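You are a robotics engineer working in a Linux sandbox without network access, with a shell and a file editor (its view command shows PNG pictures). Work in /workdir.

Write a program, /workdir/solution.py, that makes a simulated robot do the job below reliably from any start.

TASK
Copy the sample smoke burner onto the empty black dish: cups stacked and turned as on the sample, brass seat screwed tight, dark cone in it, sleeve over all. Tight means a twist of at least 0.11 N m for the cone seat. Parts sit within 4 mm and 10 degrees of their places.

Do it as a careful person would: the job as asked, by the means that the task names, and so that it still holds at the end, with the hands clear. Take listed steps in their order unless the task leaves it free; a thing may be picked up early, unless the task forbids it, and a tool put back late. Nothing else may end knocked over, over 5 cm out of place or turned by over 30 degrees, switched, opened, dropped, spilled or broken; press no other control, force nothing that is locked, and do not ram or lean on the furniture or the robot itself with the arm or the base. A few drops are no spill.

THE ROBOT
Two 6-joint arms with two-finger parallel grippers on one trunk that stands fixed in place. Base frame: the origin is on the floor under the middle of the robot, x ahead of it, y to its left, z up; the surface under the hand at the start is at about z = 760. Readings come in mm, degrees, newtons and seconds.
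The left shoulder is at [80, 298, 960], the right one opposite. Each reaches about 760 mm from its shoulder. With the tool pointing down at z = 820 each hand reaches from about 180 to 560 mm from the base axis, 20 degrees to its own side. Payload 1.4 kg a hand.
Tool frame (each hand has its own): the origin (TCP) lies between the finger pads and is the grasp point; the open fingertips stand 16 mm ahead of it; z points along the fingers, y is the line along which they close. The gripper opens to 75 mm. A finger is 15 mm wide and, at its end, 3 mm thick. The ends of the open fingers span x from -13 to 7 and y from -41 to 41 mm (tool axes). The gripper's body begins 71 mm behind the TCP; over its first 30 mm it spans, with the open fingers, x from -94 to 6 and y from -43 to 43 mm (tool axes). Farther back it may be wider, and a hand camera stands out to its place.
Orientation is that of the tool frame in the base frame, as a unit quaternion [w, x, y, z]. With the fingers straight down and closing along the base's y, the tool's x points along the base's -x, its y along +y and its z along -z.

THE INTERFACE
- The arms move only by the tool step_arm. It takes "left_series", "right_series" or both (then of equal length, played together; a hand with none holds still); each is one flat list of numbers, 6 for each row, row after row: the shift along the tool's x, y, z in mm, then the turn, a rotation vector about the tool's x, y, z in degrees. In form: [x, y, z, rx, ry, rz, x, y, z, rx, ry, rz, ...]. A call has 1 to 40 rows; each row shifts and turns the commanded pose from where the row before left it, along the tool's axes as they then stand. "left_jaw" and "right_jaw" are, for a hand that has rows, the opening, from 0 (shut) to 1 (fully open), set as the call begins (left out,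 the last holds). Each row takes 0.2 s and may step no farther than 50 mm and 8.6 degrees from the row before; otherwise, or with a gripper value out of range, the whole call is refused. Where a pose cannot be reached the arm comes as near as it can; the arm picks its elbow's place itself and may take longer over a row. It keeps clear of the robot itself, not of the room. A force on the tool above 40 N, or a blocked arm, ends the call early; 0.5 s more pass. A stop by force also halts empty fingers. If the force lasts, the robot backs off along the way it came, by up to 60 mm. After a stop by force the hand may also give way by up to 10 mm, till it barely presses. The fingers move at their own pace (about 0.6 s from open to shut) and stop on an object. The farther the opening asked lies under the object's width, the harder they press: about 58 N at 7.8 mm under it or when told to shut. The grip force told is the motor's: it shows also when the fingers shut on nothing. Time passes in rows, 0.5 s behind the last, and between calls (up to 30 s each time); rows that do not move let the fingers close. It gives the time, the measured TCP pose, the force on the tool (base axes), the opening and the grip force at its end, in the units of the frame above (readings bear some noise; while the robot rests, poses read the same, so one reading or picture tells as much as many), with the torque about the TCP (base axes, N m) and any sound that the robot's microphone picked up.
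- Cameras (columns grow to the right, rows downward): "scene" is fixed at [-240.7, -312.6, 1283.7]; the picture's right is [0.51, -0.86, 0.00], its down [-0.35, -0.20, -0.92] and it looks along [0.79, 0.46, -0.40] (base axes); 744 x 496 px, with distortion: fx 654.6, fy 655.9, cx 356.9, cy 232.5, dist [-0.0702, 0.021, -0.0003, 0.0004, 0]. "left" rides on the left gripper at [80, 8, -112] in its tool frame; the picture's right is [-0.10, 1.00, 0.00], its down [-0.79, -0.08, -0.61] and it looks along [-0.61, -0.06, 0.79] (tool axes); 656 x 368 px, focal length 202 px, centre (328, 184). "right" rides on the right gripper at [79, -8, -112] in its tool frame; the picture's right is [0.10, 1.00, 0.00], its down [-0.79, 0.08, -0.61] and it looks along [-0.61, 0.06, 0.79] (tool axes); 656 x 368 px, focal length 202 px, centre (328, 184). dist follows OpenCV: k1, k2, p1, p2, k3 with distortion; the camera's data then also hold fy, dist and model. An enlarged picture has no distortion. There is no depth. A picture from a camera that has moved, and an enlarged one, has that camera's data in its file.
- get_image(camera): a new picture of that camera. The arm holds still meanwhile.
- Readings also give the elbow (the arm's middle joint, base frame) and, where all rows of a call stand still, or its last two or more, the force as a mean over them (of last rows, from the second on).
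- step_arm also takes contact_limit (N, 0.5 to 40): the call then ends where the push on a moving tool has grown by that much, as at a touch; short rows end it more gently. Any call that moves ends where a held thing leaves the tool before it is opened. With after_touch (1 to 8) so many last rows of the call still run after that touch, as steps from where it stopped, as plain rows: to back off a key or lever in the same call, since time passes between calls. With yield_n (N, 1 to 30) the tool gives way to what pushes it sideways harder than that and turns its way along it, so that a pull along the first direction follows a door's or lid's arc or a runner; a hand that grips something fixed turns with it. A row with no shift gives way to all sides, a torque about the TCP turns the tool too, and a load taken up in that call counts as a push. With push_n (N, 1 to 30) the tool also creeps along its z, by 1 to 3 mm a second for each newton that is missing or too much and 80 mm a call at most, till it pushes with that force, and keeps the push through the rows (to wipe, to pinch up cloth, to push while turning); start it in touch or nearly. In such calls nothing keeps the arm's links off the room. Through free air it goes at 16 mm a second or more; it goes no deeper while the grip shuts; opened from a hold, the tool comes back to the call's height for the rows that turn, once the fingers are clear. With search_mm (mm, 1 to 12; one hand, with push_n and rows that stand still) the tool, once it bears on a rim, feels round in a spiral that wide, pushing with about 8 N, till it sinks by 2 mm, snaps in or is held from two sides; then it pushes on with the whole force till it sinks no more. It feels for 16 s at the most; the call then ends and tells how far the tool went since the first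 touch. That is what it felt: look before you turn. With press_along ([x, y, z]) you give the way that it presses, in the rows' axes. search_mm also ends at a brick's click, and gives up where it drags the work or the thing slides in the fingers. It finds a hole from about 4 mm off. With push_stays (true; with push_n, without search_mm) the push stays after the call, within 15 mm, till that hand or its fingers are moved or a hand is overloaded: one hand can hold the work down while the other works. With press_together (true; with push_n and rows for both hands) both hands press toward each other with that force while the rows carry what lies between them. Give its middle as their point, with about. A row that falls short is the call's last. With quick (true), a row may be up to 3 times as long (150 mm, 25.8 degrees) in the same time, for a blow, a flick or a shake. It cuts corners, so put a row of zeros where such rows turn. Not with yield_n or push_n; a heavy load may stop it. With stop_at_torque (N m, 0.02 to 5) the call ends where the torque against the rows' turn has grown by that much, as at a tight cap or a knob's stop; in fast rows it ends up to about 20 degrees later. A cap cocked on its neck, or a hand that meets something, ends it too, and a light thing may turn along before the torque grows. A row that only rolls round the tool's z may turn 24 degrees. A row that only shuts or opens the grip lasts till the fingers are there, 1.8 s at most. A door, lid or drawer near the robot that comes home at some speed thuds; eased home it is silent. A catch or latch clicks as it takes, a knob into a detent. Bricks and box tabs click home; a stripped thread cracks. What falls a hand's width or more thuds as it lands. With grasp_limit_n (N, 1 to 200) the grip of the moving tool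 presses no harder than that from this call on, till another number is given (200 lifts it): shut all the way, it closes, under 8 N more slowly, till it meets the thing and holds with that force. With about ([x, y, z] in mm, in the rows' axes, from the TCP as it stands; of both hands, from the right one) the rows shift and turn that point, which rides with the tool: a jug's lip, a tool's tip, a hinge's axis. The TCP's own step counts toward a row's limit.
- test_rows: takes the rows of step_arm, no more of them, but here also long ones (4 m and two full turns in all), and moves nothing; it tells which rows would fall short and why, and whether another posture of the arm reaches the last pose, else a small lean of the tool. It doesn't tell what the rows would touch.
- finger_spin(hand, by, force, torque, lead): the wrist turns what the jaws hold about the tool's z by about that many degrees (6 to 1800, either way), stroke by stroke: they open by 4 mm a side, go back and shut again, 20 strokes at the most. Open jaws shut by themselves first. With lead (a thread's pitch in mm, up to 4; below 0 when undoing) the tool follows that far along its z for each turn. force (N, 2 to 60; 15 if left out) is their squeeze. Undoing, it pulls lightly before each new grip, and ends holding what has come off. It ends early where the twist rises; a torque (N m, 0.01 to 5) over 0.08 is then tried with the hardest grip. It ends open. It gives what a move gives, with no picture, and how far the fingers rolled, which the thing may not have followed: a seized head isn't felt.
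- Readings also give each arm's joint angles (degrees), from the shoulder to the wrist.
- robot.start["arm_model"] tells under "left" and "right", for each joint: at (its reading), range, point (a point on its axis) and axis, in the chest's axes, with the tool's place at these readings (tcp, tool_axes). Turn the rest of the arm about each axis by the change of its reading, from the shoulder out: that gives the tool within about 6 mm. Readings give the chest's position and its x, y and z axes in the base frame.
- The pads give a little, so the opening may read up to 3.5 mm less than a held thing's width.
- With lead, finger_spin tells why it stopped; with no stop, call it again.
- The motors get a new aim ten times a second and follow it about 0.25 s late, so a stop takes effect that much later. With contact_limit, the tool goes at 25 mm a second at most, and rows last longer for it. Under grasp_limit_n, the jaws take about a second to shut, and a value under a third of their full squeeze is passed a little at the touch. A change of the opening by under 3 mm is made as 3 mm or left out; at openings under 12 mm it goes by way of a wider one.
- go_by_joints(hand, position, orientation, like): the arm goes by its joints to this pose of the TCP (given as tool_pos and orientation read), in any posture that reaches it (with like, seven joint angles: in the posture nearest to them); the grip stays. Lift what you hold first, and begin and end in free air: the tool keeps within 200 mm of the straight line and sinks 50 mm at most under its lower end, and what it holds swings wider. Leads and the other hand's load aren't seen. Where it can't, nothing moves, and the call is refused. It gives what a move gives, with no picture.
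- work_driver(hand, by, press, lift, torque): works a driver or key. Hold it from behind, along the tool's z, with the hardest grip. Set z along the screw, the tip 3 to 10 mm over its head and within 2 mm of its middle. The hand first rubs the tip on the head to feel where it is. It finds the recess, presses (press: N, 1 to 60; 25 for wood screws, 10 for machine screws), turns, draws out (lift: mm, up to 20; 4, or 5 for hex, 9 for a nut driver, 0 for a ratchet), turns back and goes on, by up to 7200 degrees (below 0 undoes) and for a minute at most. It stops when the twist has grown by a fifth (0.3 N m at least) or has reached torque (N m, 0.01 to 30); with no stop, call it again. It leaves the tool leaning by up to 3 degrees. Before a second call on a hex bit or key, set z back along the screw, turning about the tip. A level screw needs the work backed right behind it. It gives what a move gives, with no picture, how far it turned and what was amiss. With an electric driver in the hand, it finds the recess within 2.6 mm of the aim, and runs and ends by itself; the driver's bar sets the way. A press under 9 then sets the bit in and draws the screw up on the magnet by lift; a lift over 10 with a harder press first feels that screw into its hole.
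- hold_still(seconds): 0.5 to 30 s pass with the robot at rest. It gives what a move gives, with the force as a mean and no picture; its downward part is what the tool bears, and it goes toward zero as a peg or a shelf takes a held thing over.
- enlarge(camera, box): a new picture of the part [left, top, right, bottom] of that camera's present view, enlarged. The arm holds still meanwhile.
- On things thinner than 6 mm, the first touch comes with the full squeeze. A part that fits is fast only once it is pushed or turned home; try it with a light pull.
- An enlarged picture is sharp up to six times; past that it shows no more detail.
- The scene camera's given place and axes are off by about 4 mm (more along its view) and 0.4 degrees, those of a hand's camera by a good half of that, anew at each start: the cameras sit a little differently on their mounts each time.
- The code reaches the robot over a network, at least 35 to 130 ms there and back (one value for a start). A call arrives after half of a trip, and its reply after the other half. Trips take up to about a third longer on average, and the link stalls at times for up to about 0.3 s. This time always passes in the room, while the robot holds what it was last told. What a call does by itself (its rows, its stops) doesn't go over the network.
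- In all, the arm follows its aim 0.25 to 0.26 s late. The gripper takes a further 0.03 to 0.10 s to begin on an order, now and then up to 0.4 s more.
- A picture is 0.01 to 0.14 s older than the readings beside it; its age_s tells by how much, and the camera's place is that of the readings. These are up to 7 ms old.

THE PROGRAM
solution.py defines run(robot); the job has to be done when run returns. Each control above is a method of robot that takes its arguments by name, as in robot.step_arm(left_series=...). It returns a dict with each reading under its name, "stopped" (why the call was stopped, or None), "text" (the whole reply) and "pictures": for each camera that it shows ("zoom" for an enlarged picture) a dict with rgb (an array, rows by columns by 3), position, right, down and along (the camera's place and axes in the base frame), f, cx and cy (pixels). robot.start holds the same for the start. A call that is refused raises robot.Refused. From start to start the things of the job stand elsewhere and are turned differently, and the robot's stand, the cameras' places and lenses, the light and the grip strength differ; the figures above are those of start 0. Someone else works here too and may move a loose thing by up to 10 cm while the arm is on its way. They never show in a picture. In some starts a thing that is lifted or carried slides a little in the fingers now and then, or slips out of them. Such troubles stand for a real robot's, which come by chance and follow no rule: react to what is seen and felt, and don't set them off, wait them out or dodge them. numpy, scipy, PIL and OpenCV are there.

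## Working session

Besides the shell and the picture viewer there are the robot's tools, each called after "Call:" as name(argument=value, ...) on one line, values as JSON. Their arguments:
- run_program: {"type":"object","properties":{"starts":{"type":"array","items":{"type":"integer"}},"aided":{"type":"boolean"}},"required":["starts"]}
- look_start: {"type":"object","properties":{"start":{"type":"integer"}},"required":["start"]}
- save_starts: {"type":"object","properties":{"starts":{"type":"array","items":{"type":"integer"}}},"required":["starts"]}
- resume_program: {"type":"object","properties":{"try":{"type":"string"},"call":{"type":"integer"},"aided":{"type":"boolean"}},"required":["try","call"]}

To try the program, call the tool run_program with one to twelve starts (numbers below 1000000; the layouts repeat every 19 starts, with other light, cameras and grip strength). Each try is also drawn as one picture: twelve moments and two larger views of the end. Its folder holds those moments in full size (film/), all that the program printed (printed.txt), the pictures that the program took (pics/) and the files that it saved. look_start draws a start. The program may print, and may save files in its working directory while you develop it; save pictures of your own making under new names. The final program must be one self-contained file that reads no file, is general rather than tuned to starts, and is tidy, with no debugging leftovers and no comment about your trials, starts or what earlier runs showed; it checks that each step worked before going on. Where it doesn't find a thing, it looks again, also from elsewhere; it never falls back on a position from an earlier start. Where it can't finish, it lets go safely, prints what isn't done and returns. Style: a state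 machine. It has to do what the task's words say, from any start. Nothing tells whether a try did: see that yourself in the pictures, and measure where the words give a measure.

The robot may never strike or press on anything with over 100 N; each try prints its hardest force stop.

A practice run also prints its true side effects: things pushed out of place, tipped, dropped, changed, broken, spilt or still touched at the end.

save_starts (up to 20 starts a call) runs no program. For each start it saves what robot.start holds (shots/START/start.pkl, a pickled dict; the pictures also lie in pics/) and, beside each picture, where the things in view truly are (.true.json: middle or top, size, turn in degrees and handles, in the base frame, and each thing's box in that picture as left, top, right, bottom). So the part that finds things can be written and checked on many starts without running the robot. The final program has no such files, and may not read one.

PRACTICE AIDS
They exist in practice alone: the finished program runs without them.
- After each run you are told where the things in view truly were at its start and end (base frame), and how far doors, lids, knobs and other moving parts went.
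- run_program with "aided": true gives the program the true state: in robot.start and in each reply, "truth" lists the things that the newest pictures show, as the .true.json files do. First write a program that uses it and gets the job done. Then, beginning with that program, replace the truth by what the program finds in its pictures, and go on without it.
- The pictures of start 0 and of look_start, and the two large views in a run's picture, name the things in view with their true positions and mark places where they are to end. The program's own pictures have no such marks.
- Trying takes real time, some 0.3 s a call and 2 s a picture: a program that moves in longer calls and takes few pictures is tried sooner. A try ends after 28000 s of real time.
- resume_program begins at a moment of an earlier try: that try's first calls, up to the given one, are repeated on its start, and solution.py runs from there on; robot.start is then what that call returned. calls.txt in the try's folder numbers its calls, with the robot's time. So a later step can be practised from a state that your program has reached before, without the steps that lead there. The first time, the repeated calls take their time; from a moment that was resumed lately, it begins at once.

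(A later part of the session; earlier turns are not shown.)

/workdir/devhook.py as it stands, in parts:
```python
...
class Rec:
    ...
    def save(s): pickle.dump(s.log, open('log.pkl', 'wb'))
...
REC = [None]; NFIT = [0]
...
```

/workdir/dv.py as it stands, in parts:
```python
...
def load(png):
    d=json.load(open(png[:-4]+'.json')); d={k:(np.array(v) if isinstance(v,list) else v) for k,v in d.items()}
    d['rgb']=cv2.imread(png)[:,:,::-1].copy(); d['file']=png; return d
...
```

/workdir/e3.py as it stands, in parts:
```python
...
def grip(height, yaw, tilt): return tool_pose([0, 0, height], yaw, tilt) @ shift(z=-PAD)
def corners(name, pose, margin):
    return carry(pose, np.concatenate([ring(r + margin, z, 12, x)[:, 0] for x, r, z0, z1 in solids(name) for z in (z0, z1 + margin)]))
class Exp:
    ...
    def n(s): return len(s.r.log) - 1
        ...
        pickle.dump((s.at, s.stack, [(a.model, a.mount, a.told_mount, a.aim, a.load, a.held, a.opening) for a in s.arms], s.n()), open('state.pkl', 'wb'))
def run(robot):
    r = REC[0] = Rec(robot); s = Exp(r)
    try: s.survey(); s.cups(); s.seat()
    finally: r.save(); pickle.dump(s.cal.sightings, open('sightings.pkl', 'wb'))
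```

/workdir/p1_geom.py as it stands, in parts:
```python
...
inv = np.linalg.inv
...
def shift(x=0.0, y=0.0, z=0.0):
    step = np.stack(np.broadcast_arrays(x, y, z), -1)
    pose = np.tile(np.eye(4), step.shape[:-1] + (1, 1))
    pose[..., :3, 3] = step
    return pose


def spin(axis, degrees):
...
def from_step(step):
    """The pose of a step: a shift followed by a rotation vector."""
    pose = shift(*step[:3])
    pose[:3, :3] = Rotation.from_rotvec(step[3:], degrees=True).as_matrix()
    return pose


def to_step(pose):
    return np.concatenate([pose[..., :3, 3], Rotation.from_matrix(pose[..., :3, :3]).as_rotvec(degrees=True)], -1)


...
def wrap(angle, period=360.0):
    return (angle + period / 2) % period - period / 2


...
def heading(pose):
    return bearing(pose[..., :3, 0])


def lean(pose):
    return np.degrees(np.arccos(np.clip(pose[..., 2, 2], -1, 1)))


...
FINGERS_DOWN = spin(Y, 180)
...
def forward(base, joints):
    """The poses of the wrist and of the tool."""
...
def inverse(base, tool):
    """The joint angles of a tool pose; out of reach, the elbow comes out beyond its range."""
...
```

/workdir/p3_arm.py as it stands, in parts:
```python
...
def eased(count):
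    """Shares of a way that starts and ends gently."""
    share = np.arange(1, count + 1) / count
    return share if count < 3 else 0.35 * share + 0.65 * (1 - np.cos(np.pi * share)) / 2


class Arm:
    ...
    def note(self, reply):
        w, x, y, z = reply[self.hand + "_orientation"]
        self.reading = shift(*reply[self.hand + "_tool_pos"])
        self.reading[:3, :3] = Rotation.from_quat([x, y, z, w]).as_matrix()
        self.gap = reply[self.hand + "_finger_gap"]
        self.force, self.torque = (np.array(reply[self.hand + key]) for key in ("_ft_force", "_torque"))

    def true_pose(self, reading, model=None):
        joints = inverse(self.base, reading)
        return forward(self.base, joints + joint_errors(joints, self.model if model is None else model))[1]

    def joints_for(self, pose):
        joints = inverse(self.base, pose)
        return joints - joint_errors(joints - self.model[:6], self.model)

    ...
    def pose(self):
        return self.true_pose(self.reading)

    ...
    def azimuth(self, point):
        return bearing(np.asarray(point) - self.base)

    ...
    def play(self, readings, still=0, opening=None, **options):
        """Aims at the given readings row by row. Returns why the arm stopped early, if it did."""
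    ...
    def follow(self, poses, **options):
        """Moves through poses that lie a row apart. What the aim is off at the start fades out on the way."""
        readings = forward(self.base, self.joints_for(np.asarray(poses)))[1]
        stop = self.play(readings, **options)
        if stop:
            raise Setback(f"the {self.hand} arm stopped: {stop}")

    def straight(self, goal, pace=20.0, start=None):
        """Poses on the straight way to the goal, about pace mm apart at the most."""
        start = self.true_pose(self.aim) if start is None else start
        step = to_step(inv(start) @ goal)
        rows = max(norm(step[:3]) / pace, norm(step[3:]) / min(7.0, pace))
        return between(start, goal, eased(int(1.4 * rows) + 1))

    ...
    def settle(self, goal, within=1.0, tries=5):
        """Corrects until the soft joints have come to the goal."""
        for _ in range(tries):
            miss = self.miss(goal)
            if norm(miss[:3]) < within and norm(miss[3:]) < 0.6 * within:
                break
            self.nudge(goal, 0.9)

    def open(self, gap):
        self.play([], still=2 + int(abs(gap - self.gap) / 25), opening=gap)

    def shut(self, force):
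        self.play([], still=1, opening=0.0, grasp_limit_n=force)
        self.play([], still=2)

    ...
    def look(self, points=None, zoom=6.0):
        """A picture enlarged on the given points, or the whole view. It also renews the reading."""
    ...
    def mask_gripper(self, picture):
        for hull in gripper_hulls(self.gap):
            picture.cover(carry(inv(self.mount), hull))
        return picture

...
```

```bash
cd /workdir && ls runs/006_start0 | head -100 | tr '\n' ' '; ls runs/006_start0/pics | tail -20 | tr '\n' ' '; cat mont.py; cat dv.py
```

```text
calls.txt film film.png fit_006_1.jpg fit_007_2.jpg fit_008_3.jpg fit_009_4.jpg fit_010_5.jpg fit_011_6.jpg fit_013_7.jpg fit_014_8.jpg fit_015_9.jpg fit_016_0.jpg fit_017_1.jpg fit_018_2.jpg fit_020_3.jpg fit_021_4.jpg fit_022_5.jpg fit_023_6.jpg fit_024_7.jpg fit_027_8.jpg fit_028_9.jpg fit_029_0.jpg fit_030_1.jpg fit_031_2.jpg fit_032_3.jpg fit_037_4.jpg fit_044_5.jpg fit_053_6.jpg fit_055_7.jpg fit_057_8.jpg fit_059_9.jpg fit_067_0.jpg fit_074_1.jpg fit_075_2.jpg fit_088_3.jpg fit_091_4.jpg fit_092_5.jpg fit_096_6.jpg fit_100_7.jpg fit_105_8.jpg fit_107_9.jpg fit_109_0.jpg fit_111_1.jpg fit_119_2.jpg fit_120_3.jpg fit_130_4.jpg fit_133_5.jpg fit_134_6.jpg fit_138_7.jpg fit_144_8.jpg fit_153_9.jpg fit_155_0.jpg fit_157_1.jpg fit_159_2.jpg fit_167_3.jpg fit_168_4.jpg fit_175_5.jpg fit_178_6.jpg fit_179_7.jpg fit_183_8.jpg fit_191_9.jpg fit_200_0.jpg fit_202_1.jpg fit_204_2.jpg fit_206_3.jpg fit_214_4.jpg fit_215_5.jpg fit_221_6.jpg log.pkl pics printed.txt sightings.pkl solution.py state.pkl 219_zoom.json 219_zoom.png 228_zoom.json 228_zoom.png 230_zoom.json 230_zoom.png 233_zoom.json 233_zoom.png 234_zoom.json 234_zoom.png 235_zoom.json 235_zoom.png 242_zoom.json 242_zoom.png 243_zoom.json 243_zoom.png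 244_zoom.json 244_zoom.png 250_zoom.json 250_zoom.png import sys,cv2,numpy as np,os
def mont(files,out,cols=2,scale=1.0):
    ims=[]
    for f in files:
        im=cv2.imread(f) if isinstance(f,str) else f.copy()
        if scale!=1: im=cv2.resize(im,None,fx=scale,fy=scale,interpolation=cv2.INTER_AREA if scale<1 else cv2.INTER_CUBIC)
        if isinstance(f,str): cv2.putText(im,os.path.basename(f)[:-4],(5,15),0,.5,(0,255,255),1)
        ims.append(im)
    H=max(i.shape[0] for i in ims);W=max(i.shape[1] for i in ims)
    rows=(len(ims)+cols-1)//cols
    M=np.zeros((rows*H,cols*W,3),np.uint8)
    for k,i in enumerate(ims): M[k//cols*H:k//cols*H+i.shape[0],k%cols*W:k%cols*W+i.shape[1]]=i
    cv2.imwrite(out,M)
if __name__=='__main__':
    mont(sys.argv[4:],sys.argv[1],int(sys.argv[2]),float(sys.argv[3]))
import cv2, json, glob, pickle, numpy as np
from kin import *
np.set_printoptions(precision=2,suppress=True,linewidth=170)
def load(png):
    d=json.load(open(png[:-4]+'.json')); d={k:(np.array(v) if isinstance(v,list) else v) for k,v in d.items()}
    d['rgb']=cv2.imread(png)[:,:,::-1].copy(); d['file']=png; return d
def camT(p):
    R=np.array([p['right'],p['down'],p['along']]).T; u,_,vt=np.linalg.svd(R); return pose(u@vt,p['position'])
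def crop(png,box,k,out):
    im=cv2.imread(png)[box[1]:box[3],box[0]:box[2]]
    im=cv2.resize(im,None,fx=k,fy=k,interpolation=cv2.INTER_CUBIC)
    for x in range((box[0]+19)//20*20,box[2],20):
        X=int((x-box[0]+.5)*k); cv2.line(im,(X,0),(X,8),(0,255,255)); cv2.putText(im,str(x),(X-12,20),0,.35,(0,255,255))
    for y in range((box[1]+19)//20*20,box[3],20):
        Y=int((y-box[1]+.5)*k); cv2.line(im,(0,Y),(8,Y),(0,255,255)); cv2.putText(im,str(y),(10,Y+4),0,.35,(0,255,255))
    if out: cv2.imwrite(out,im)
    return im
```

```bash
cd /workdir/runs/006_start0 && python3 ../../mont.py ../../v/a.png 2 1 fit_183_8.jpg fit_191_9.jpg fit_202_1.jpg fit_214_4.jpg fit_215_5.jpg fit_221_6.jpg
```

```text
(no output)
```

View /workdir/v/a.png

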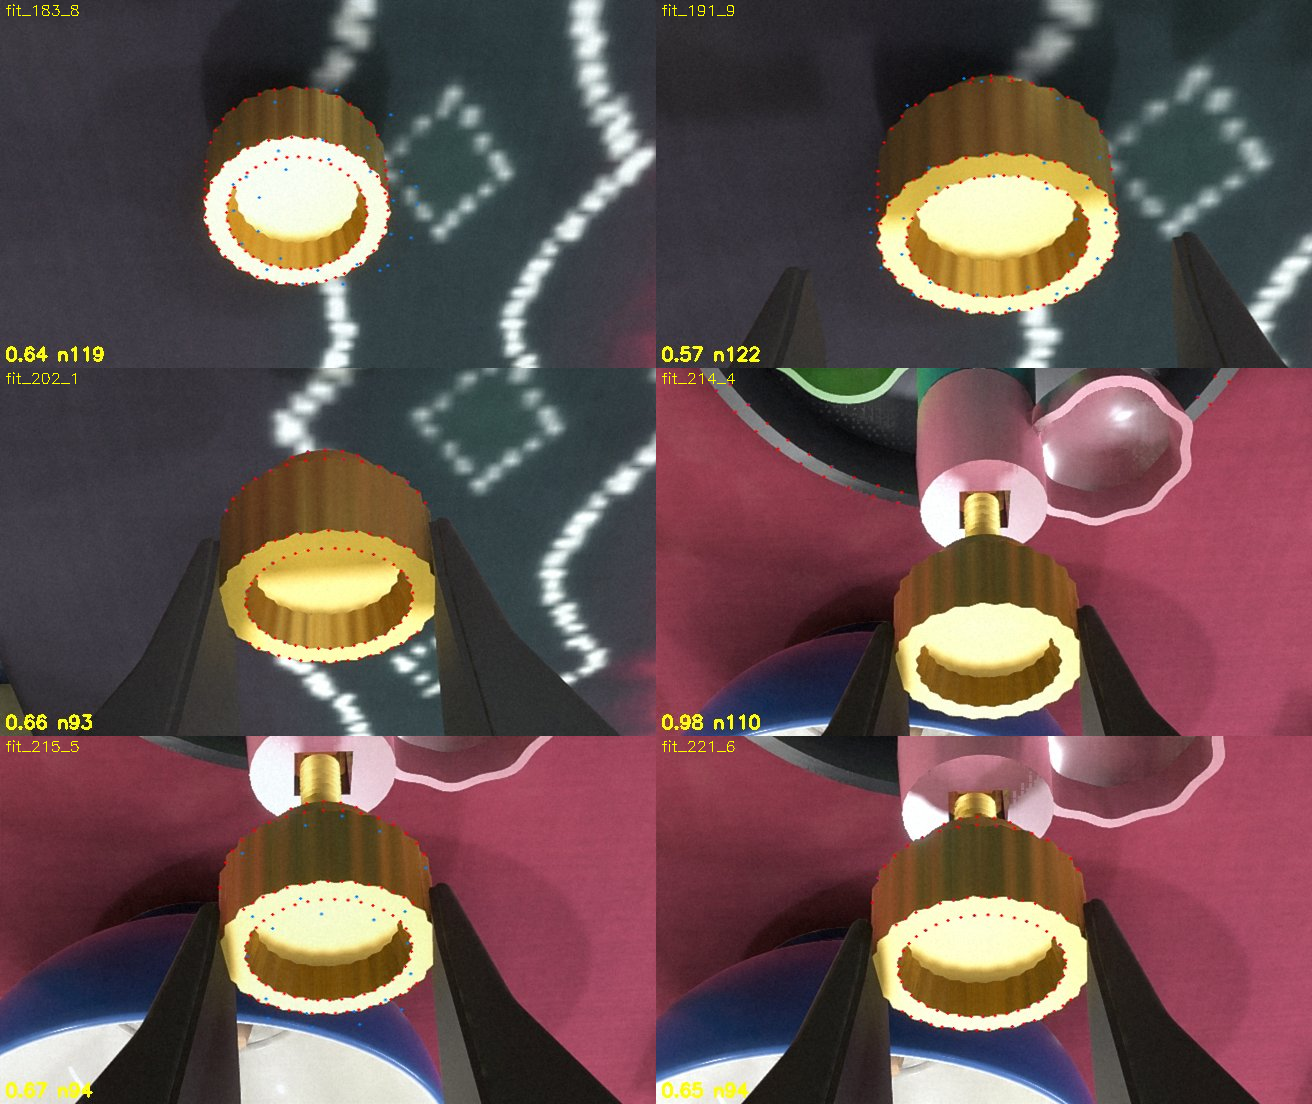

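```bash
cd /workdir && sed -n '215,224p' runs/006_start0/calls.txt | cut -c1-200; python3 - <<'E'
import pickle
L=pickle.load(open('runs/006_start0/log.pkl','rb'))
print(len(L)); print(L[220][2]['text']); print([k for k in L[220][2]])
import json
for t in json.load(open('shots/0/pics/000_scene.true.json'))['things'] if isinstance(json.load(open('shots/0/pics/000_scene.true.json')),dict) else json.load(open('shots/0/pics/000_scene.true.json')): print(t)
E
```

```text
215 230.9 s enlarge
216 231.9 s step_arm
217 232.9 s step_arm
218 233.9 s step_arm
219 234.9 s step_arm
220 235.9 s step_arm
221 236.0 s enlarge
222
clock: 235.9
left_tool_pos: [484.9, 88.1, 888.5]
left_orientation: [0.18, -0.025, 0.983, -0.009]
left_ft_force: [2.1, -1.2, 2.4]
left_torque: [0.04, 0.02, -0.02]
left_finger_gap: 27.8
left_finger_force: 27.9
left_joint angles: [27.1, 38.3, 0.0, 74.1, 48.8, 98.9, 28.6]
left_elbow: [222.8, 216.1, 1167.2]
right_tool_pos: [256.1, -378.6, 1004.5]
right_orientation: [0.082, 0.023, 0.996, 0.015]
right_ft_force: [-0.2, 0.0, -0.3]
right_torque: [0.01, -0.01, -0.01]
right_finger_gap: 75.0
right_finger_force: 0.0
right_joint angles: [-21.8, -11.5, 0.0, 108.4, 74.9, 85.2, -18.8]
right_elbow: [29.9, -287.8, 1219.0]
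left joints allow a turn about the tool's z of: [150.0, -90.0]
chest position: [-0.2, -0.0, 959.8]
chest axes: [[1.0, 0.0, 0.0001], [0.0, 1.0, 0.0], [-0.0001, 0.0, 1.0]]
['stopped', 'text', 'clock', 'left_tool_pos', 'left_orientation', 'left_ft_force', 'left_torque', 'left_finger_gap', 'left_finger_force', 'left_joint angles', 'left_elbow', 'right_tool_pos', 'right_orientation', 'right_ft_force', 'right_torque', 'right_finger_gap', 'right_finger_force', 'right_joint angles', 'right_elbow', "left joints allow a turn about the tool's z of", 'chest position', 'chest axes', 'truth', 'pictures']
{'name': 'burner dish', 'centre': [485.0, 90.0, 809.0], 'size': [134.0, 134.0, 99.0], 'yaw': -92.0, 'tilt': 0, 'foot_top_z': [760.0, 859.0], 'box': [327, 272, 418, 354]}
{'name': 'large leaf cup', 'centre': [371.0, 37.0, 772.0], 'size': [62.0, 44.0, 24.0], 'yaw': -99.0, 'tilt': 0, 'foot_top_z': [760.0, 784.0], 'box': [345, 359, 388, 394]}
{'name': 'medium leaf cup', 'centre': [354.0, 214.0, 772.0], 'size': [56.0, 38.0, 24.0], 'yaw': 179.0, 'tilt': 0, 'foot_top_z': [760.0, 784.0], 'box': [232, 328, 266, 360]}
{'name': 'small leaf cup', 'centre': [359.0, 115.0, 772.0], 'size': [50.0, 32.0, 24.0], 'yaw': -174.0, 'tilt': 0, 'foot_top_z': [760.0, 784.0], 'box': [296, 347, 324, 380]}
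{'name': 'backflow cone', 'centre': [357.0, 298.0, 776.0], 'size': [17.0, 17.0, 32.0], 'yaw': -98.0, 'tilt': 0, 'foot_top_z': [760.0, 791.0], 'box': [201, 317, 213, 338]}
{'name': 'wind sleeve', 'centre': [510.0, -60.0, 830.0], 'size': [116.0, 116.0, 140.0], 'yaw': 90.0, 'tilt': 0, 'foot_top_z': [760.0, 900.0], 'box': [432, 245, 526, 377]}
{'name': 'cone seat', 'centre': [369.0, -39.0, 769.0], 'size': [29.0, 29.0, 19.0], 'yaw': -44.0, 'tilt': 0, 'foot_top_z': [760.0, 779.0], 'box': [405, 384, 429, 408]}
{'name': 'sample burner', 'centre': [482.0, 266.0, 846.0], 'size': [134.0, 135.0, 172.0], 'yaw': -103.0, 'tilt': 0, 'foot_top_z': [760.0, 932.0], 'box': [215, 190, 333, 335]}
{'name': 'incense cone', 'centre': [628.0, -156.0, 783.0], 'size': [18.0, 17.0, 39.0], 'yaw': -150.0, 'tilt': 0, 'foot_top_z': [763.0, 802.0], 'box': [558, 306, 570, 332]}
{'name': 'incense cone', 'centre': [630.0, -137.0, 783.0], 'size': [18.0, 17.0, 39.0], 'yaw': -110.0, 'tilt': 0, 'foot_top_z': [763.0, 802.0], 'box': [546, 302, 557, 328]}
{'name': 'incense cone', 'centre': [648.0, -158.0, 783.0], 'size': [18.0, 17.0, 39.0], 'yaw': 50.0, 'tilt': 0, 'foot_top_z': [763.0, 802.0], 'box': [569, 301, 575, 326]}
{'name': 'incense cone', 'centre': [632.0, -118.0, 783.0], 'size': [18.0, 17.0, 39.0], 'yaw': -70.0, 'tilt': 0, 'foot_top_z': [763.0, 802.0], 'box': [533, 298, 545, 324]}
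{'name': 'incense cone', 'centre': [682.0, -383.0, 782.0], 'size': [18.0, 17.0, 43.0], 'yaw': 30.0, 'tilt': 0, 'foot_top_z': [760.0, 803.0], 'box': [728, 334, 740, 357]}
{'name': 'incense cone', 'centre': [649.0, -139.0, 783.0], 'size': [18.0, 17.0, 39.0], 'yaw': 90.0, 'tilt': 0, 'foot_top_z': [763.0, 802.0], 'box': [556, 296, 562, 322]}
{'name': 'tub lid', 'centre': [660.0, -130.0, 817.0], 'size': [115.0, 115.0, 7.0], 'yaw': 85.0, 'tilt': 0, 'foot_top_z': [814.0, 821.0], 'box': [510, 262, 601, 310]}
{'name': 'incense cone', 'centre': [667.0, -160.0, 783.0], 'size': [18.0, 17.0, 39.0], 'yaw': -110.0, 'tilt': 0, 'foot_top_z': [763.0, 802.0], 'box': [572, 294, 579, 321]}
```

```bash
cd /workdir && python3 - <<'E'
s=open('e3.py').read()
open('e3base.py','w').write(s[:s.index('def run(robot)')])
E
cat > e4.py <<'E'
def restore(robot, folder, shot):
    st = pickle.load(open('/workdir/shots/%d/start.pkl' % shot, 'rb'))
    now = robot.start
    r = REC[0] = Rec(robot); r.start = dict(st); r.start['truth'] = []
    s = Exp(r)
    s.at, s.stack, arms, n = pickle.load(open('/workdir/runs/%s/state.pkl' % folder, 'rb'))
    for a, v in zip(s.arms, arms):
        a.model, a.mount, a.told_mount, a.aim, a.load, a.held, a.opening = v; a.note(now)
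    return r, s
def arc(arm, c, by, dz=0, pace=7):
    A = arm.true_pose(arm.aim); n = int(abs(by) / pace * 1.3) + 1
    return [shift(c[0], c[1], dz * e) @ spin(Z, by * e) @ shift(-c[0], -c[1]) @ A for e in eased(n)]
def run(robot):
    r, s = restore(robot, '006_start0', 0); arm = s.arms[0]
    try:
        D = s.at['dish']; az = arm.azimuth(D[:3, 3])
        def rep(tag):
            e = to_step(inv(D) @ arm.pose @ arm.held)
            print('#%d' % s.n(), tag, 'seat', e[:5], 'yaw %.0f' % (heading(arm.pose @ FINGERS_DOWN) - az), 'F', arm.force, 'T', arm.torque, 'gap', arm.gap)
        def cen(): return (arm.true_pose(arm.aim) @ arm.held)[:3, 3]
        rep('start')
        for k in range(14):
            by = -50 - wrap(heading(arm.pose @ FINGERS_DOWN) - az)
            arm.follow(arc(arm, cen(), by), still=2); rep('turned')
            z = (inv(D) @ arm.pose @ arm.held)[2, 3]
            arm.open(40)
            G = D @ shift(z=z) @ spin(Z, az + 50 - heading(D)) @ grip(14, 0, 20)
            arm.follow(arc(arm, cen(), 100, dz=G[2, 3] - arm.true_pose(arm.aim)[2, 3])); arm.settle(G, .8)
            if k % 3 == 0:
                s.at['seat'] = D @ shift(z=z)
                pic = arm.mask_gripper(arm.look(corners('seat', D @ shift(z=88), 8)))
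            arm.shut(20); arm.held = inv(arm.pose) @ D @ shift(z=z); 
            arm.follow(arm.straight(shift(z=-4) @ arm.true_pose(arm.aim), 4)); rep('regrip')
    finally: r.save()
E
cat p1_geom.py p2_vision.py p3_arm.py devhook.py e3base.py e4.py > solution.py
```

```text
(no output)
```

Call:
resume_program(try="006_start0", call=220, aided=true)

```text
start 0: the program ran to its end; ended at 465 s after 130 calls; force stops 0; side effects: smoke seat is still touched; picture: runs/007_start0/film.png
truly, at the start (base frame, mm): burner dish middle [485.0, 90.0, 809.0], turned -92.0 degrees; large leaf cup middle [371.0, 37.0, 772.0], turned -99.0 degrees; medium leaf cup middle [354.0, 214.0, 772.0], turned 179.0 degrees; small leaf cup middle [359.0, 115.0, 772.0], turned -174.0 degrees; backflow cone middle [357.0, 298.0, 776.0], turned -98.0 degrees; wind sleeve middle [510.0, -60.0, 830.0], turned 90.0 degrees; cone seat middle [369.0, -39.0, 769.0], turned -44.0 degrees; sample burner middle [482.0, 266.0, 846.0], turned -103.0 degrees; incense cone middle [628.0, -156.0, 783.0], turned -150.0 degrees; incense cone middle [630.0, -137.0, 783.0], turned -110.0 degrees; incense cone middle [648.0, -158.0, 783.0], turned 50.0 degrees; incense cone middle [632.0, -118.0, 783.0], turned -70.0 degrees; incense cone middle [682.0, -383.0, 782.0], turned 30.0 degrees; incense cone middle [649.0, -139.0, 783.0], turned 90.0 degrees; tub lid middle [660.0, -130.0, 817.0], turned 85.0 degrees; incense cone middle [667.0, -160.0, 783.0], turned -110.0 degrees
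truly, at the end (base frame, mm): burner dish middle [486.0, 90.0, 809.0], turned -92.0 degrees; large leaf cup middle [485.0, 71.0, 790.0], turned -92.0 degrees; medium leaf cup middle [469.0, 92.0, 814.0], turned 175.0 degrees; small leaf cup middle [487.0, 105.0, 838.0], turned 88.0 degrees; backflow cone middle [357.0, 298.0, 776.0], turned -98.0 degrees; wind sleeve middle [510.0, -60.0, 830.0], turned 90.0 degrees; cone seat middle [486.0, 90.0, 862.0], turned 113.0 degrees; sample burner middle [482.0, 266.0, 846.0], turned -103.0 degrees; broken cone middle [649.0, 59.0, 781.0], turned 140.0 degrees; reject bowl middle [655.0, 50.0, 794.0], turned 90.0 degrees; incense cone middle [634.0, -98.0, 783.0], turned -30.0 degrees; incense cone middle [653.0, -100.0, 783.0], turned 170.0 degrees; incense cone middle [632.0, -118.0, 783.0], turned -70.0 degrees; incense cone middle [651.0, -119.0, 783.0], turned 130.0 degrees; incense cone middle [672.0, -102.0, 783.0], turned 10.0 degrees; incense cone middle [630.0, -137.0, 783.0], turned -110.0 degrees
truly, parts that move: ink pad lid turns from 0 (shut) to 170 (open) degrees: -0 at the start, -0 to -0 on the way, -0 at the end
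eat [ 1.56  1.53 90.76  0.99  0.93] yaw -50 F [-2.2  0.4  0.9] T [ 0.   -0.08  0.05] gap 28.3
#25 regrip seat [-0.    0.2  90.56 -0.   -0.  ] yaw 50 F [ 2.7 -2.3  3.5] T [0.03 0.   0.06] gap 28.1
#26 turned seat [ 1.3   0.74 89.99  0.65  0.17] yaw -50 F [-2.5  0.5  1.2] T [0.01 0.1  0.02] gap 28.1
#34 regrip seat [ 0.94 -0.06 90.28  0.03 -0.11] yaw 50 F [ 5.4 -2.7  2.6] T [-0.08  0.03 -0.06] gap 28.6
#35 turned seat [ 0.77  0.86 89.43  0.78  0.43] yaw -50 F [ 0.5 -0.9  1.3] T [ 0.02 -0.1   0.07] gap 28.5
#45 regrip seat [ 0.1  -0.   89.13  0.    0.  ] yaw 50 F [1.9 0.7 0.2] T [-0.01  0.04 -0.01] gap 28.5
#46 turned seat [ 1.53  1.48 88.67  0.27  0.11] yaw -50 F [-2.4  0.8  0.1] T [ 0.   -0.1   0.04] gap 28.5
#56 regrip seat [ 0.3  -0.09 88.57  0.    0.  ] yaw 50 F [0.1 0.9 1.2] T [-0.06  0.02  0.01] gap 28.1
#57 turned seat [ 1.02  0.88 87.71  0.51  0.07] yaw -50 F [-2.   0.6  0.7] T [ 0.   -0.06  0.05] gap 28.1
#68 regrip seat [-0.3   0.19 87.41 -0.   -0.  ] yaw 50 F [-0.6  0.8  1.7] T [0.02 0.05 0.04] gap 28.3
#69 turned seat [ 1.32  0.7  87.08  1.53  0.6 ] yaw -50 F [-1.2  0.5  0.9] T [-0.05  0.16  0.07] gap 28.3
#75 regrip seat [-0.41  0.23 86.79  0.12  0.01] yaw 50 F [ 2.3 -2.2  3.8] T [0.05 0.06 0.03] gap 28.3
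#76 turned seat [ 0.72  0.38 86.23  0.96  0.45] yaw -50 F [-0.9  0.3 -0.3] T [0.   0.09 0.07] gap 28.3
#82 regrip seat [-1.66  0.64 85.73  0.02 -0.12] yaw 50 F [ 1.3 -1.1  3.8] T [0.06 0.1  0.06] gap 28.3
#83 turned seat [ 1.38  0.94 85.17  0.69  0.63] yaw -50 F [-2.   0.6 -1.4] T [-0.01 -0.08  0.06] gap 28.3
#94 regrip seat [ 0.1   0.   85.07  0.01 -0.02] yaw 50 F [ 2.7 -1.3  1.9] T [ 0.01  0.09 -0.02] gap 28.5
#95 turned seat [ 1.03  0.98 84.39  0.4  -0.31] yaw -50 F [-3.6  0.5 -0.6] T [-0.03 -0.14  0.04] gap 28.5
#101 regrip seat [ 0.23  0.06 84.19  0.14 -0.09] yaw 50 F [ 3.  -1.2  4.3] T [-0.08  0.07  0.03] gap 28.3
#102 turned seat [ 1.45  1.51 83.96  1.35  0.62] yaw -50 F [-1.7  0.3  1. ] T [-0.02 -0.06  0.07] gap 28.3
#112 regrip seat [-0.87  0.63 83.66  0.15 -0.08] yaw 50 F [-3.7  1.7  1. ] T [-0.04 -0.03  0.07] gap 28.2
#113 turned seat [ 0.66  0.73 83.3   0.9   0.14] yaw -50 F [-1.6 -0.5 -0.3] T [-0.04  0.07  0.06] gap 28.1
#121 regrip seat [-0.41  0.38 82.99 -0.   -0.  ] yaw 50 F [-2.8  1.5  1.2] T [-0.07 -0.02  0.02] gap 28.3
#122 turned seat [ 1.25  1.2  82.66  1.11  0.53] yaw -50 F [-1.5  0.2  0.7] T [-0.03  0.11  0.04] gap 28.3
#130 regrip seat [-0.    0.1  82.56 -0.   -0.  ] yaw 50 F [ 2.7 -1.   1.8] T [0.01 0.08 0.05] gap 28.6
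```

```bash
cd /workdir/runs/007_start0 && head -5 printed.txt; ls pics film; python3 ../../mont.py ../../v/a.png 2 1 $(ls pics/*zoom.png | tail -5)
```

```text
#0 start seat [ 0.53  1.33 95.61 -0.59 -0.57] yaw 30 F [ 0.6 -1.5  2.2] T [0.02 0.   0.  ] gap 27.8
#1 turned seat [ 0.32 -0.1  92.28 -0.98 -0.53] yaw -50 F [-2.8 -0.3 -1.4] T [ 0.05 -0.11  0.03] gap 27.8
#10 regrip seat [-0.51  0.22 92.09  0.11  0.02] yaw 50 F [ 3.5 -2.5  4.6] T [0.02 0.12 0.02] gap 28.3
#11 turned seat [ 0.69  0.76 91.92  0.62 -0.26] yaw -50 F [-3.   1.6  0.1] T [-0.02 -0.09  0.02] gap 28.5
#17 regrip seat [ 0.4   0.01 91.71  0.    0.  ] yaw 50 F [ 1.6 -0.4  2.6] T [-0.06  0.07 -0.03] gap 28.3
film:
00_0s.png
01_22s.png
02_55s.png
03_72s.png
04_94s.png
05_125s.png
06_157s.png
07_197s.png
08_257s.png
09_303s.png
10_378s.png
11_465s.png

pics:
258_zoom.json
258_zoom.png
285_zoom.json
285_zoom.png
322_zoom.json
322_zoom.png
350_zoom.json
350_zoom.png
380_zoom.json
380_zoom.png
```

View /workdir/v/a.png

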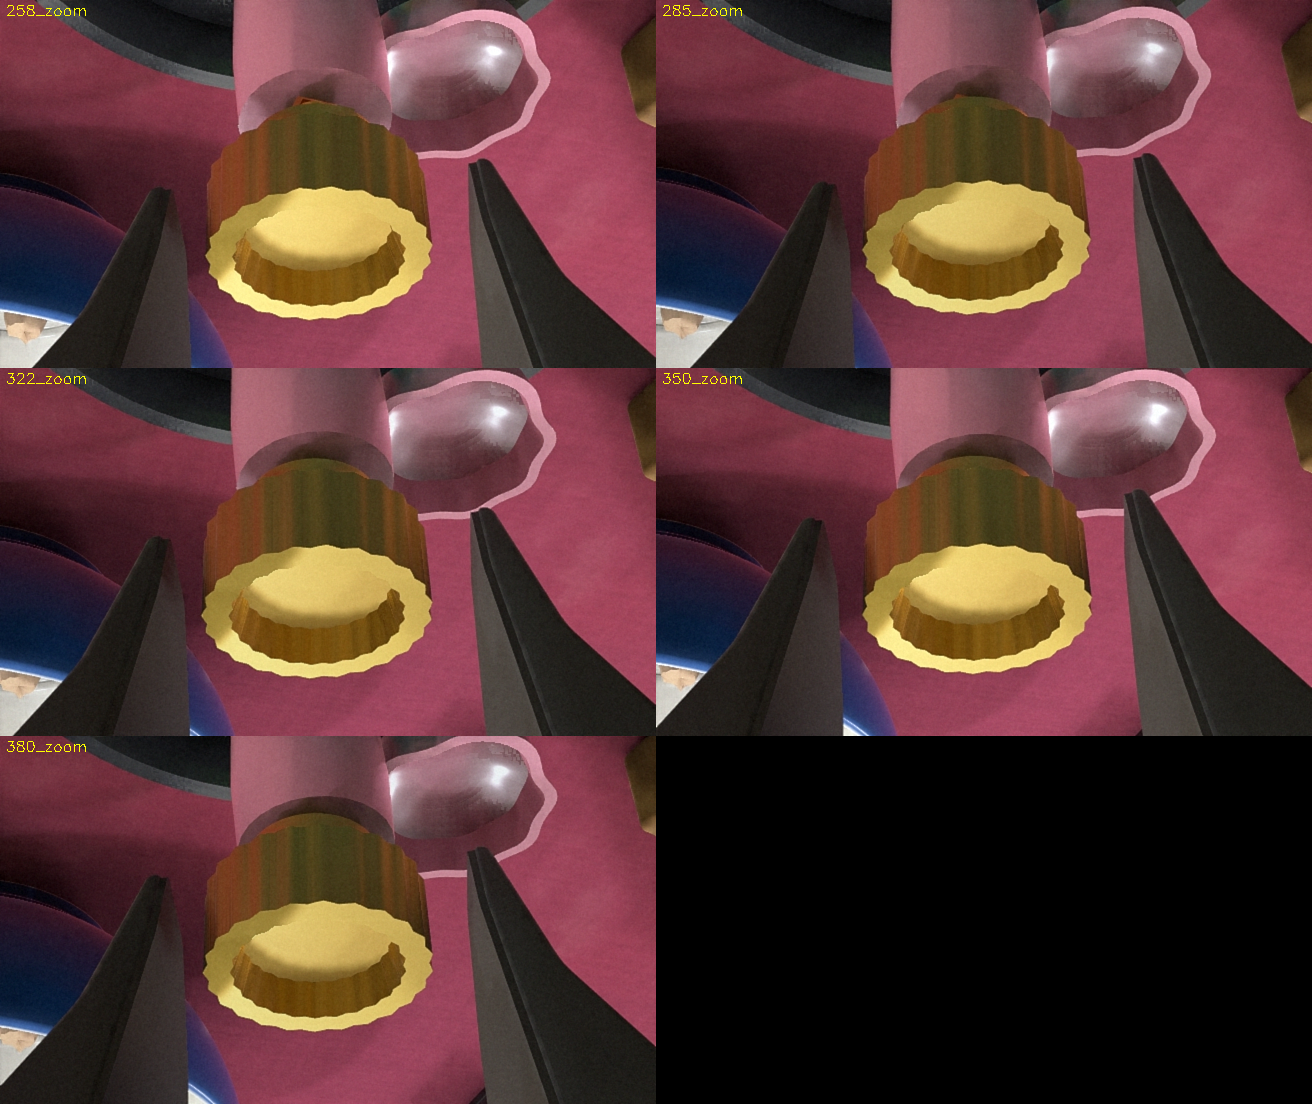

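```bash
cd /workdir && python3 - <<'E'
s=open('e4.py').read()
open('e4base.py','w').write(s[:s.index('def run(robot)')])
E
cat > e5.py <<'E'
def run(robot):
    r, s = restore(robot, '006_start0', 0); arm = s.arms[0]
    try:
        D = s.at['dish']; az = arm.azimuth(D[:3, 3])
        def rep(tag):
            e = to_step(inv(D) @ arm.pose @ arm.held)
            print('#%d' % s.n(), tag, e[:3].round(1), 'yaw %.0f' % (heading(arm.pose @ FINGERS_DOWN) - az), 'F', arm.force, 'T', arm.torque, arm.gap)
        def cen(): return (arm.true_pose(arm.aim) @ arm.held)[:3, 3]
        for k in range(26):
            by = -50 - wrap(heading(arm.pose @ FINGERS_DOWN) - az)
            if k < 14: arm.follow(arc(arm, cen(), by), still=2)
            else:
                arm.follow(arc(arm, cen(), by / 2), still=2); rep('  half')
                arm.follow(arc(arm, cen(), by / 2), still=2); rep('%d turned' % k)
            z = max(90, 97 - .4 * k)
            arm.open(40)
            G = D @ shift(z=z) @ spin(Z, az + 50 - heading(D)) @ grip(14, 0, 20)
            arm.follow(arc(arm, cen(), 100, dz=G[2, 3] - arm.true_pose(arm.aim)[2, 3])); arm.settle(G, 1.2, 2)
            if k >= 14:
                pic = arm.mask_gripper(arm.look(corners('seat', D @ shift(z=75), 20)))
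            arm.shut(20); arm.held = inv(arm.pose) @ D @ shift(z=z); 
            arm.follow(arm.straight(shift(z=-3) @ arm.true_pose(arm.aim), 4))
            if k == 14: pickle.dump((s.at, s.stack, [(a.model, a.mount, a.told_mount, a.aim, a.load, a.held, a.opening) for a in s.arms], s.n()), open('state.pkl', 'wb')); print('state at', s.n())
    finally: r.save()
E
cat p1_geom.py p2_vision.py p3_arm.py devhook.py e3base.py e4base.py e5.py > solution.py
```

```text
(no output)
```

Call:
resume_program(try="006_start0", call=220, aided=true)

```text
start 0: the program ran to its end; ended at 650 s after 220 calls; force stops 0; side effects: smoke seat is still touched; picture: runs/008_start0/film.png
truly, at the start (base frame, mm): burner dish middle [485.0, 90.0, 809.0], turned -92.0 degrees; large leaf cup middle [371.0, 37.0, 772.0], turned -99.0 degrees; medium leaf cup middle [354.0, 214.0, 772.0], turned 179.0 degrees; small leaf cup middle [359.0, 115.0, 772.0], turned -174.0 degrees; backflow cone middle [357.0, 298.0, 776.0], turned -98.0 degrees; wind sleeve middle [510.0, -60.0, 830.0], turned 90.0 degrees; cone seat middle [369.0, -39.0, 769.0], turned -44.0 degrees; sample burner middle [482.0, 266.0, 846.0], turned -103.0 degrees; incense cone middle [628.0, -156.0, 783.0], turned -150.0 degrees; incense cone middle [630.0, -137.0, 783.0], turned -110.0 degrees; incense cone middle [648.0, -158.0, 783.0], turned 50.0 degrees; incense cone middle [632.0, -118.0, 783.0], turned -70.0 degrees; incense cone middle [682.0, -383.0, 782.0], turned 30.0 degrees; incense cone middle [649.0, -139.0, 783.0], turned 90.0 degrees; tub lid middle [660.0, -130.0, 817.0], turned 85.0 degrees; incense cone middle [667.0, -160.0, 783.0], turned -110.0 degrees
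truly, at the end (base frame, mm): burner dish middle [484.0, 88.0, 809.0], turned -64.0 degrees; large leaf cup middle [492.0, 70.0, 790.0], turned -64.0 degrees; medium leaf cup middle [468.0, 81.0, 814.0], turned -157.0 degrees; small leaf cup middle [478.0, 100.0, 838.0], turned 116.0 degrees; backflow cone middle [357.0, 298.0, 776.0], turned -98.0 degrees; wind sleeve middle [510.0, -60.0, 830.0], turned 90.0 degrees; cone seat middle [484.0, 88.0, 859.0], turned 61.0 degrees; broken cone middle [649.0, 59.0, 781.0], turned 140.0 degrees; sample burner middle [482.0, 266.0, 846.0], turned -103.0 degrees; reject bowl middle [655.0, 50.0, 794.0], turned 90.0 degrees; broken cone middle [659.0, 40.0, 779.0], turned 90.0 degrees; incense cone middle [634.0, -98.0, 783.0], turned -30.0 degrees; incense cone middle [653.0, -100.0, 783.0], turned 170.0 degrees; incense cone middle [632.0, -118.0, 783.0], turned -70.0 degrees; incense cone middle [651.0, -119.0, 783.0], turned 130.0 degrees; incense cone middle [672.0, -102.0, 783.0], turned 10.0 degrees
#106   half [-0.5  1.2 91.6] yaw 0 F [ 0.7 -0.3  0.8] T [-0.06  0.06  0.04] 28.3
#107 14 turned [ 0.5  0.7 90.9] yaw -50 F [-3.8  1.  -0.1] T [-0.01 -0.15  0.02] 28.3
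state at 114
#115   half [ 0.1  1.1 91. ] yaw 1 F [ 0.  -0.3  0.9] T [ 0.07 -0.03  0.05] 28.2
#116 15 turned [ 1.3  0.6 90.4] yaw -50 F [-1.8  0.5  0.1] T [-0.03 -0.02  0.04] 28.2
#124   half [-0.7  1.8 90.9] yaw 0 F [ 1.8 -0.4  1.3] T [ 0.04 -0.04  0.05] 28.2
#125 16 turned [ 0.9  1.5 90.2] yaw -50 F [-2.8  0.9  0.6] T [ 0.04 -0.11  0.  ] 28.2
#134   half [-0.1  0.4 90.2] yaw 0 F [ 0.2 -0.9  1.1] T [-0.07 -0.01  0.05] 28.3
#135 17 turned [ 0.7 -0.2 90.2] yaw -50 F [-1.1  0.9  0.6] T [-0.07  0.1   0.05] 28.3
#144   half [-0.3  1.3 89.7] yaw 0 F [ 0.9 -1.6  0.4] T [0.   0.03 0.04] 28.3
#145 18 turned [ 0.6  1.3 89.4] yaw -50 F [-2.4  0.1  0.1] T [ 0.   -0.05  0.06] 28.3
#154   half [ 0.1  1.1 90. ] yaw 0 F [ 0.6 -0.6  2. ] T [-0.07  0.06  0.04] 28.1
#155 19 turned [ 1.2  0.8 89.9] yaw -50 F [-1.8  0.4  0.7] T [-0.06  0.16  0.05] 28.1
#163   half [-0.2  0.8 89.8] yaw 0 F [ 1.7 -2.   1. ] T [-0.03  0.12  0.02] 28.3
#164 20 turned [ 0.7  0.4 89.2] yaw -50 F [-1.7  1.9 -0.2] T [-0.07  0.09  0.05] 28.5
#173   half [-0.6  1.3 89.7] yaw 0 F [ 0.3 -0.4  2.3] T [ 0.03 -0.04  0.06] 28.3
#174 21 turned [ 0.4  1.4 89. ] yaw -49 F [-2.3  0.7 -0.7] T [0.02 0.03 0.09] 28.3
#183   half [ 1.8  1.4 89. ] yaw 1 F [-1.  -0.4  0.4] T [-0.06  0.05  0.1 ] 28.3
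#184 22 turned [ 0.5 -3.2 88. ] yaw -49 F [-1.7  0.3 -0.2] T [0.01 0.06 0.06] 28.3
#192   half [ 3.3  2.9 88.7] yaw 1 F [ 0.9 -1.5  0.1] T [0.13 0.04 0.1 ] 28.3
#193 23 turned [ 2.2 -3.2 88.1] yaw -49 F [-3.6  0.7  0.4] T [-0.02  0.01  0.07] 28.1
#201   half [ 3.8  5.3 90.2] yaw 1 F [-7.3  3.6  0.9] T [-0.06 -0.14  0.19] 28.1
#202 24 turned [ 5.7  0.8 90.2] yaw -49 F [-2.6  0.1  0. ] T [-0.02  0.06  0.1 ] 28.1
#211   half [ 2.2  1.2 89.8] yaw 2 F [-1.  -0.2 -0.1] T [-0.02 -0.04  0.14] 28.1
#212 25 turned [ 1.3 -2.7 89.4] yaw -49 F [-3.   0.2 -0.5] T [0.02 0.01 0.09] 28.1
```

```bash
cd /workdir && cat > lib.py <<'E'
import pickle, numpy as np
np.set_printoptions(precision=2, suppress=True, linewidth=170)
for f in ('p1_geom.py','p2_vision.py','p3_arm.py'): exec(open('/workdir/'+f).read())
def rd(r,h):
    w,x,y,z=r[h+'_orientation']; T=shift(*r[h+'_tool_pos']); T[:3,:3]=Rotation.from_quat([x,y,z,w]).as_matrix(); return T
def jac(base,q):
    T=forward(base,q)[1]; D=forward(base,q+np.eye(6)*.01)[1]
    return np.c_[(D[:,:3,3]-T[:3,3])/np.radians(.01)/1000, Rotation.from_matrix(D[:,:3,:3]@T[:3,:3].T).as_rotvec()/np.radians(.01)].T
E
cat > t8.py <<'E'
from lib import *
import matplotlib; matplotlib.use('Agg'); import matplotlib.pyplot as plt
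L=pickle.load(open('runs/006_start0/log.pkl','rb'))+pickle.load(open('runs/008_start0/log.pkl','rb'))[1:]
base=np.array([60,300,960.]); aim=rd(L[0][2],'left'); out=[]
for n,k,r in L[1:]:
    if n!='step_arm' or 'left_series' not in k: continue
    rows=np.reshape(k['left_series'],(-1,6))
    for row in rows: aim=aim@from_step(row)
    q=inverse(base,rd(r,'left')); e=inverse(base,aim)-q
    tau=jac(base,q).T@np.r_[r['left_ft_force'],r['left_torque']]
    out.append(np.r_[e,tau,q,np.abs(rows[-1]).sum()==0])
o=np.array(out); f,a=plt.subplots(2,3,figsize=(13,7))
for i in range(6):
    a.flat[i].scatter(o[:,i],o[:,6+i],c=o[:,-1],s=8); a.flat[i].set_title('j%d'%i); a.flat[i].grid()
plt.tight_layout(); plt.savefig('v/a.png',dpi=80)
E
python3 t8.py
```

```text
Traceback (most recent call last):
  File "/workdir/t8.py", line 2, in <module>
    import matplotlib; matplotlib.use('Agg'); import matplotlib.pyplot as plt
    ^^^^^^^^^^^^^^^^^
ModuleNotFoundError: No module named 'matplotlib'
```

View /workdir/v/a.png

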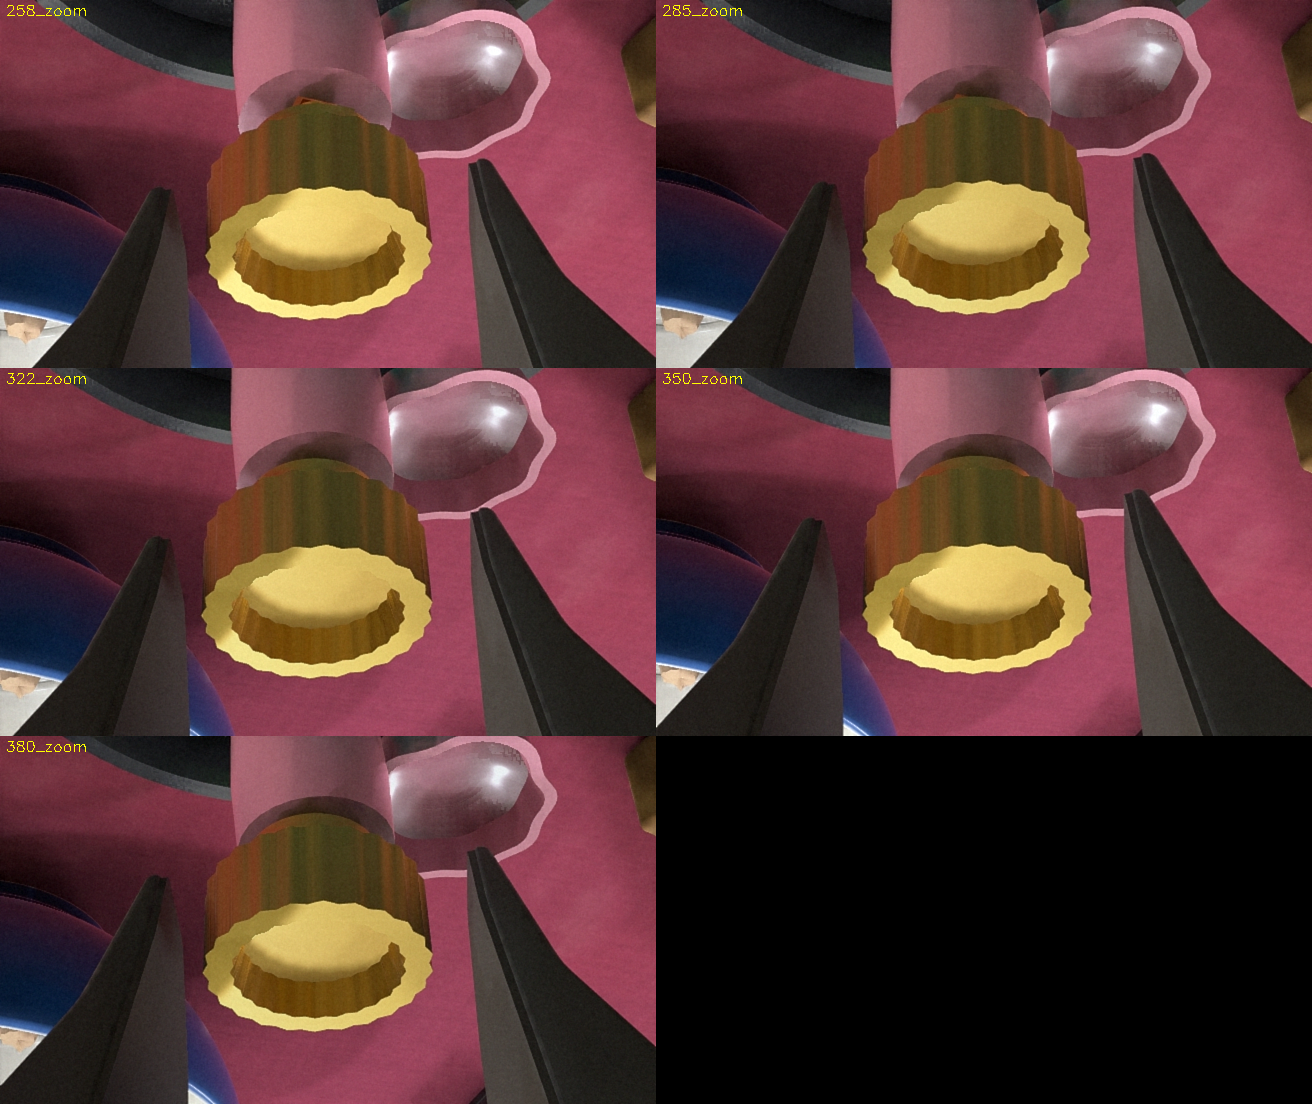

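```bash
cd /workdir && python3 - <<'E'
s=open('t8.py').read().replace("import matplotlib; matplotlib.use('Agg'); import matplotlib.pyplot as plt\n","")
s=s[:s.index('o=np.array(out)')]+'''
o=np.array(out); o=o[o[:,-1]>0]; print(len(o))
for i in range(6):
    A=np.c_[o[:,i],np.ones(len(o))]; c=np.linalg.lstsq(A,o[:,6+i],rcond=None)[0]
    print(i,'k Nm/deg %.3f off %.3f'%tuple(c),'res %.3f'%np.std(A@c-o[:,6+i]),'sd tau %.3f'%o[:,6+i].std(),'e mean %.2f sd %.2f'%(o[:,i].mean(),o[:,i].std()), 'corr %.2f'%np.corrcoef(o[:,i],o[:,6+i])[0,1])
'''
open('t8.py','w').write(s)
E
python3 t8.py
```

```text
148
0 k Nm/deg -0.405 off -0.028 res 0.288 sd tau 0.297 e mean 0.04 sd 0.18 corr -0.24
1 k Nm/deg 0.189 off 0.011 res 0.404 sd tau 0.410 e mean -0.52 sd 0.36 corr 0.17
2 k Nm/deg -0.284 off 0.151 res 0.735 sd tau 0.745 e mean 0.31 sd 0.42 corr -0.16
3 k Nm/deg 0.130 off 0.052 res 0.550 sd tau 0.554 e mean 0.46 sd 0.54 corr 0.13
4 k Nm/deg 0.048 off -0.023 res 0.102 sd tau 0.103 e mean 0.06 sd 0.23 corr 0.11
5 k Nm/deg -0.137 off -0.001 res 0.079 sd tau 0.093 e mean -0.28 sd 0.36 corr -0.52
```

```bash
cd /workdir && cat > e6.py <<'E'
def run(robot):
    r, s = restore(robot, '008_start0', 0); arm = s.arms[0]
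    try:
        D = s.at['dish']; az = arm.azimuth(D[:3, 3])
        def rep(tag):
            e = to_step(inv(D) @ arm.pose @ arm.held)
            print('#%d' % s.n(), tag, e[:3].round(1), 'lean %.1f yaw %.0f' % (lean(arm.pose @ arm.held), heading(arm.pose @ FINGERS_DOWN) - az), 'F', arm.force, 'T', arm.torque, arm.gap)
        def cen(): return (arm.true_pose(arm.aim) @ arm.held)[:3, 3]
        arm.shut(40); rep('shut')
        for i in range(4):
            arm.follow(arm.straight(shift(z=-5) @ arm.true_pose(arm.aim), 3), still=3); rep('press')
            print('      dq', inverse(arm.base, arm.aim) - inverse(arm.base, arm.reading), 'tau', jac(arm.base, inverse(arm.base, arm.reading)).T @ np.r_[arm.force, arm.torque])
            if arm.force[2] > 25: break
        arm.follow(arm.straight(shift(z=5 * i + 5) @ arm.true_pose(arm.aim), 3), still=3); rep('back')
        for k in range(15, 24):
            by = -50 - wrap(heading(arm.pose @ FINGERS_DOWN) - az)
            down = list(map(float, -arm.pose[2, :3]))
            arm.play([], still=5, push_n=12, press_along=down, push_stays=True); rep('  pushed')
            R = forward(arm.base, arm.joints_for(np.array(arc(arm, cen(), by, pace=5))))[1]
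            stop = arm.play(R, still=2, push_n=12, press_along=down, stop_at_torque=.15); rep('%d turned' % k)
            if k == 15 or stop: print(r.log[-1][2]['text'].split('left_tool_pos')[0][:600], [l for l in r.log[-1][2]['text'].split('chest axes')[1].split('\n')[1:] if 'truth' not in l][:5])
            arm.aim = arm.reading
            z = max(90, 97 - .4 * k)
            arm.open(40); rep('  opened')
            G = D @ shift(z=z) @ spin(Z, az + 50 - heading(D)) @ grip(14, 0, 20)
            arm.follow(arc(arm, cen(), 50 - wrap(heading(arm.pose @ FINGERS_DOWN) - az), dz=G[2, 3] - arm.true_pose(arm.aim)[2, 3])); arm.settle(G, 1.2, 3)
            pic = arm.mask_gripper(arm.look(corners('seat', D @ shift(z=75), 20)))
            if stop: break
            arm.shut(40); arm.held = inv(arm.pose) @ D @ shift(z=z); 
    finally: r.save()
def jac(base,q):
    T=forward(base,q)[1]; D=forward(base,q+np.eye(6)*.01)[1]
    return np.c_[(D[:,:3,3]-T[:3,3])/np.radians(.01)/1000, Rotation.from_matrix(D[:,:3,:3]@T[:3,:3].T).as_rotvec()/np.radians(.01)].T
E
cat p1_geom.py p2_vision.py p3_arm.py devhook.py e3base.py e4base.py e6.py > solution.py; sed -n '333,336p' runs/008_start0/calls.txt
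```

```text
333 464.1 s step_arm
334 465.1 s step_arm
335 468.1 s step_arm
336 471.1 s step_arm
```

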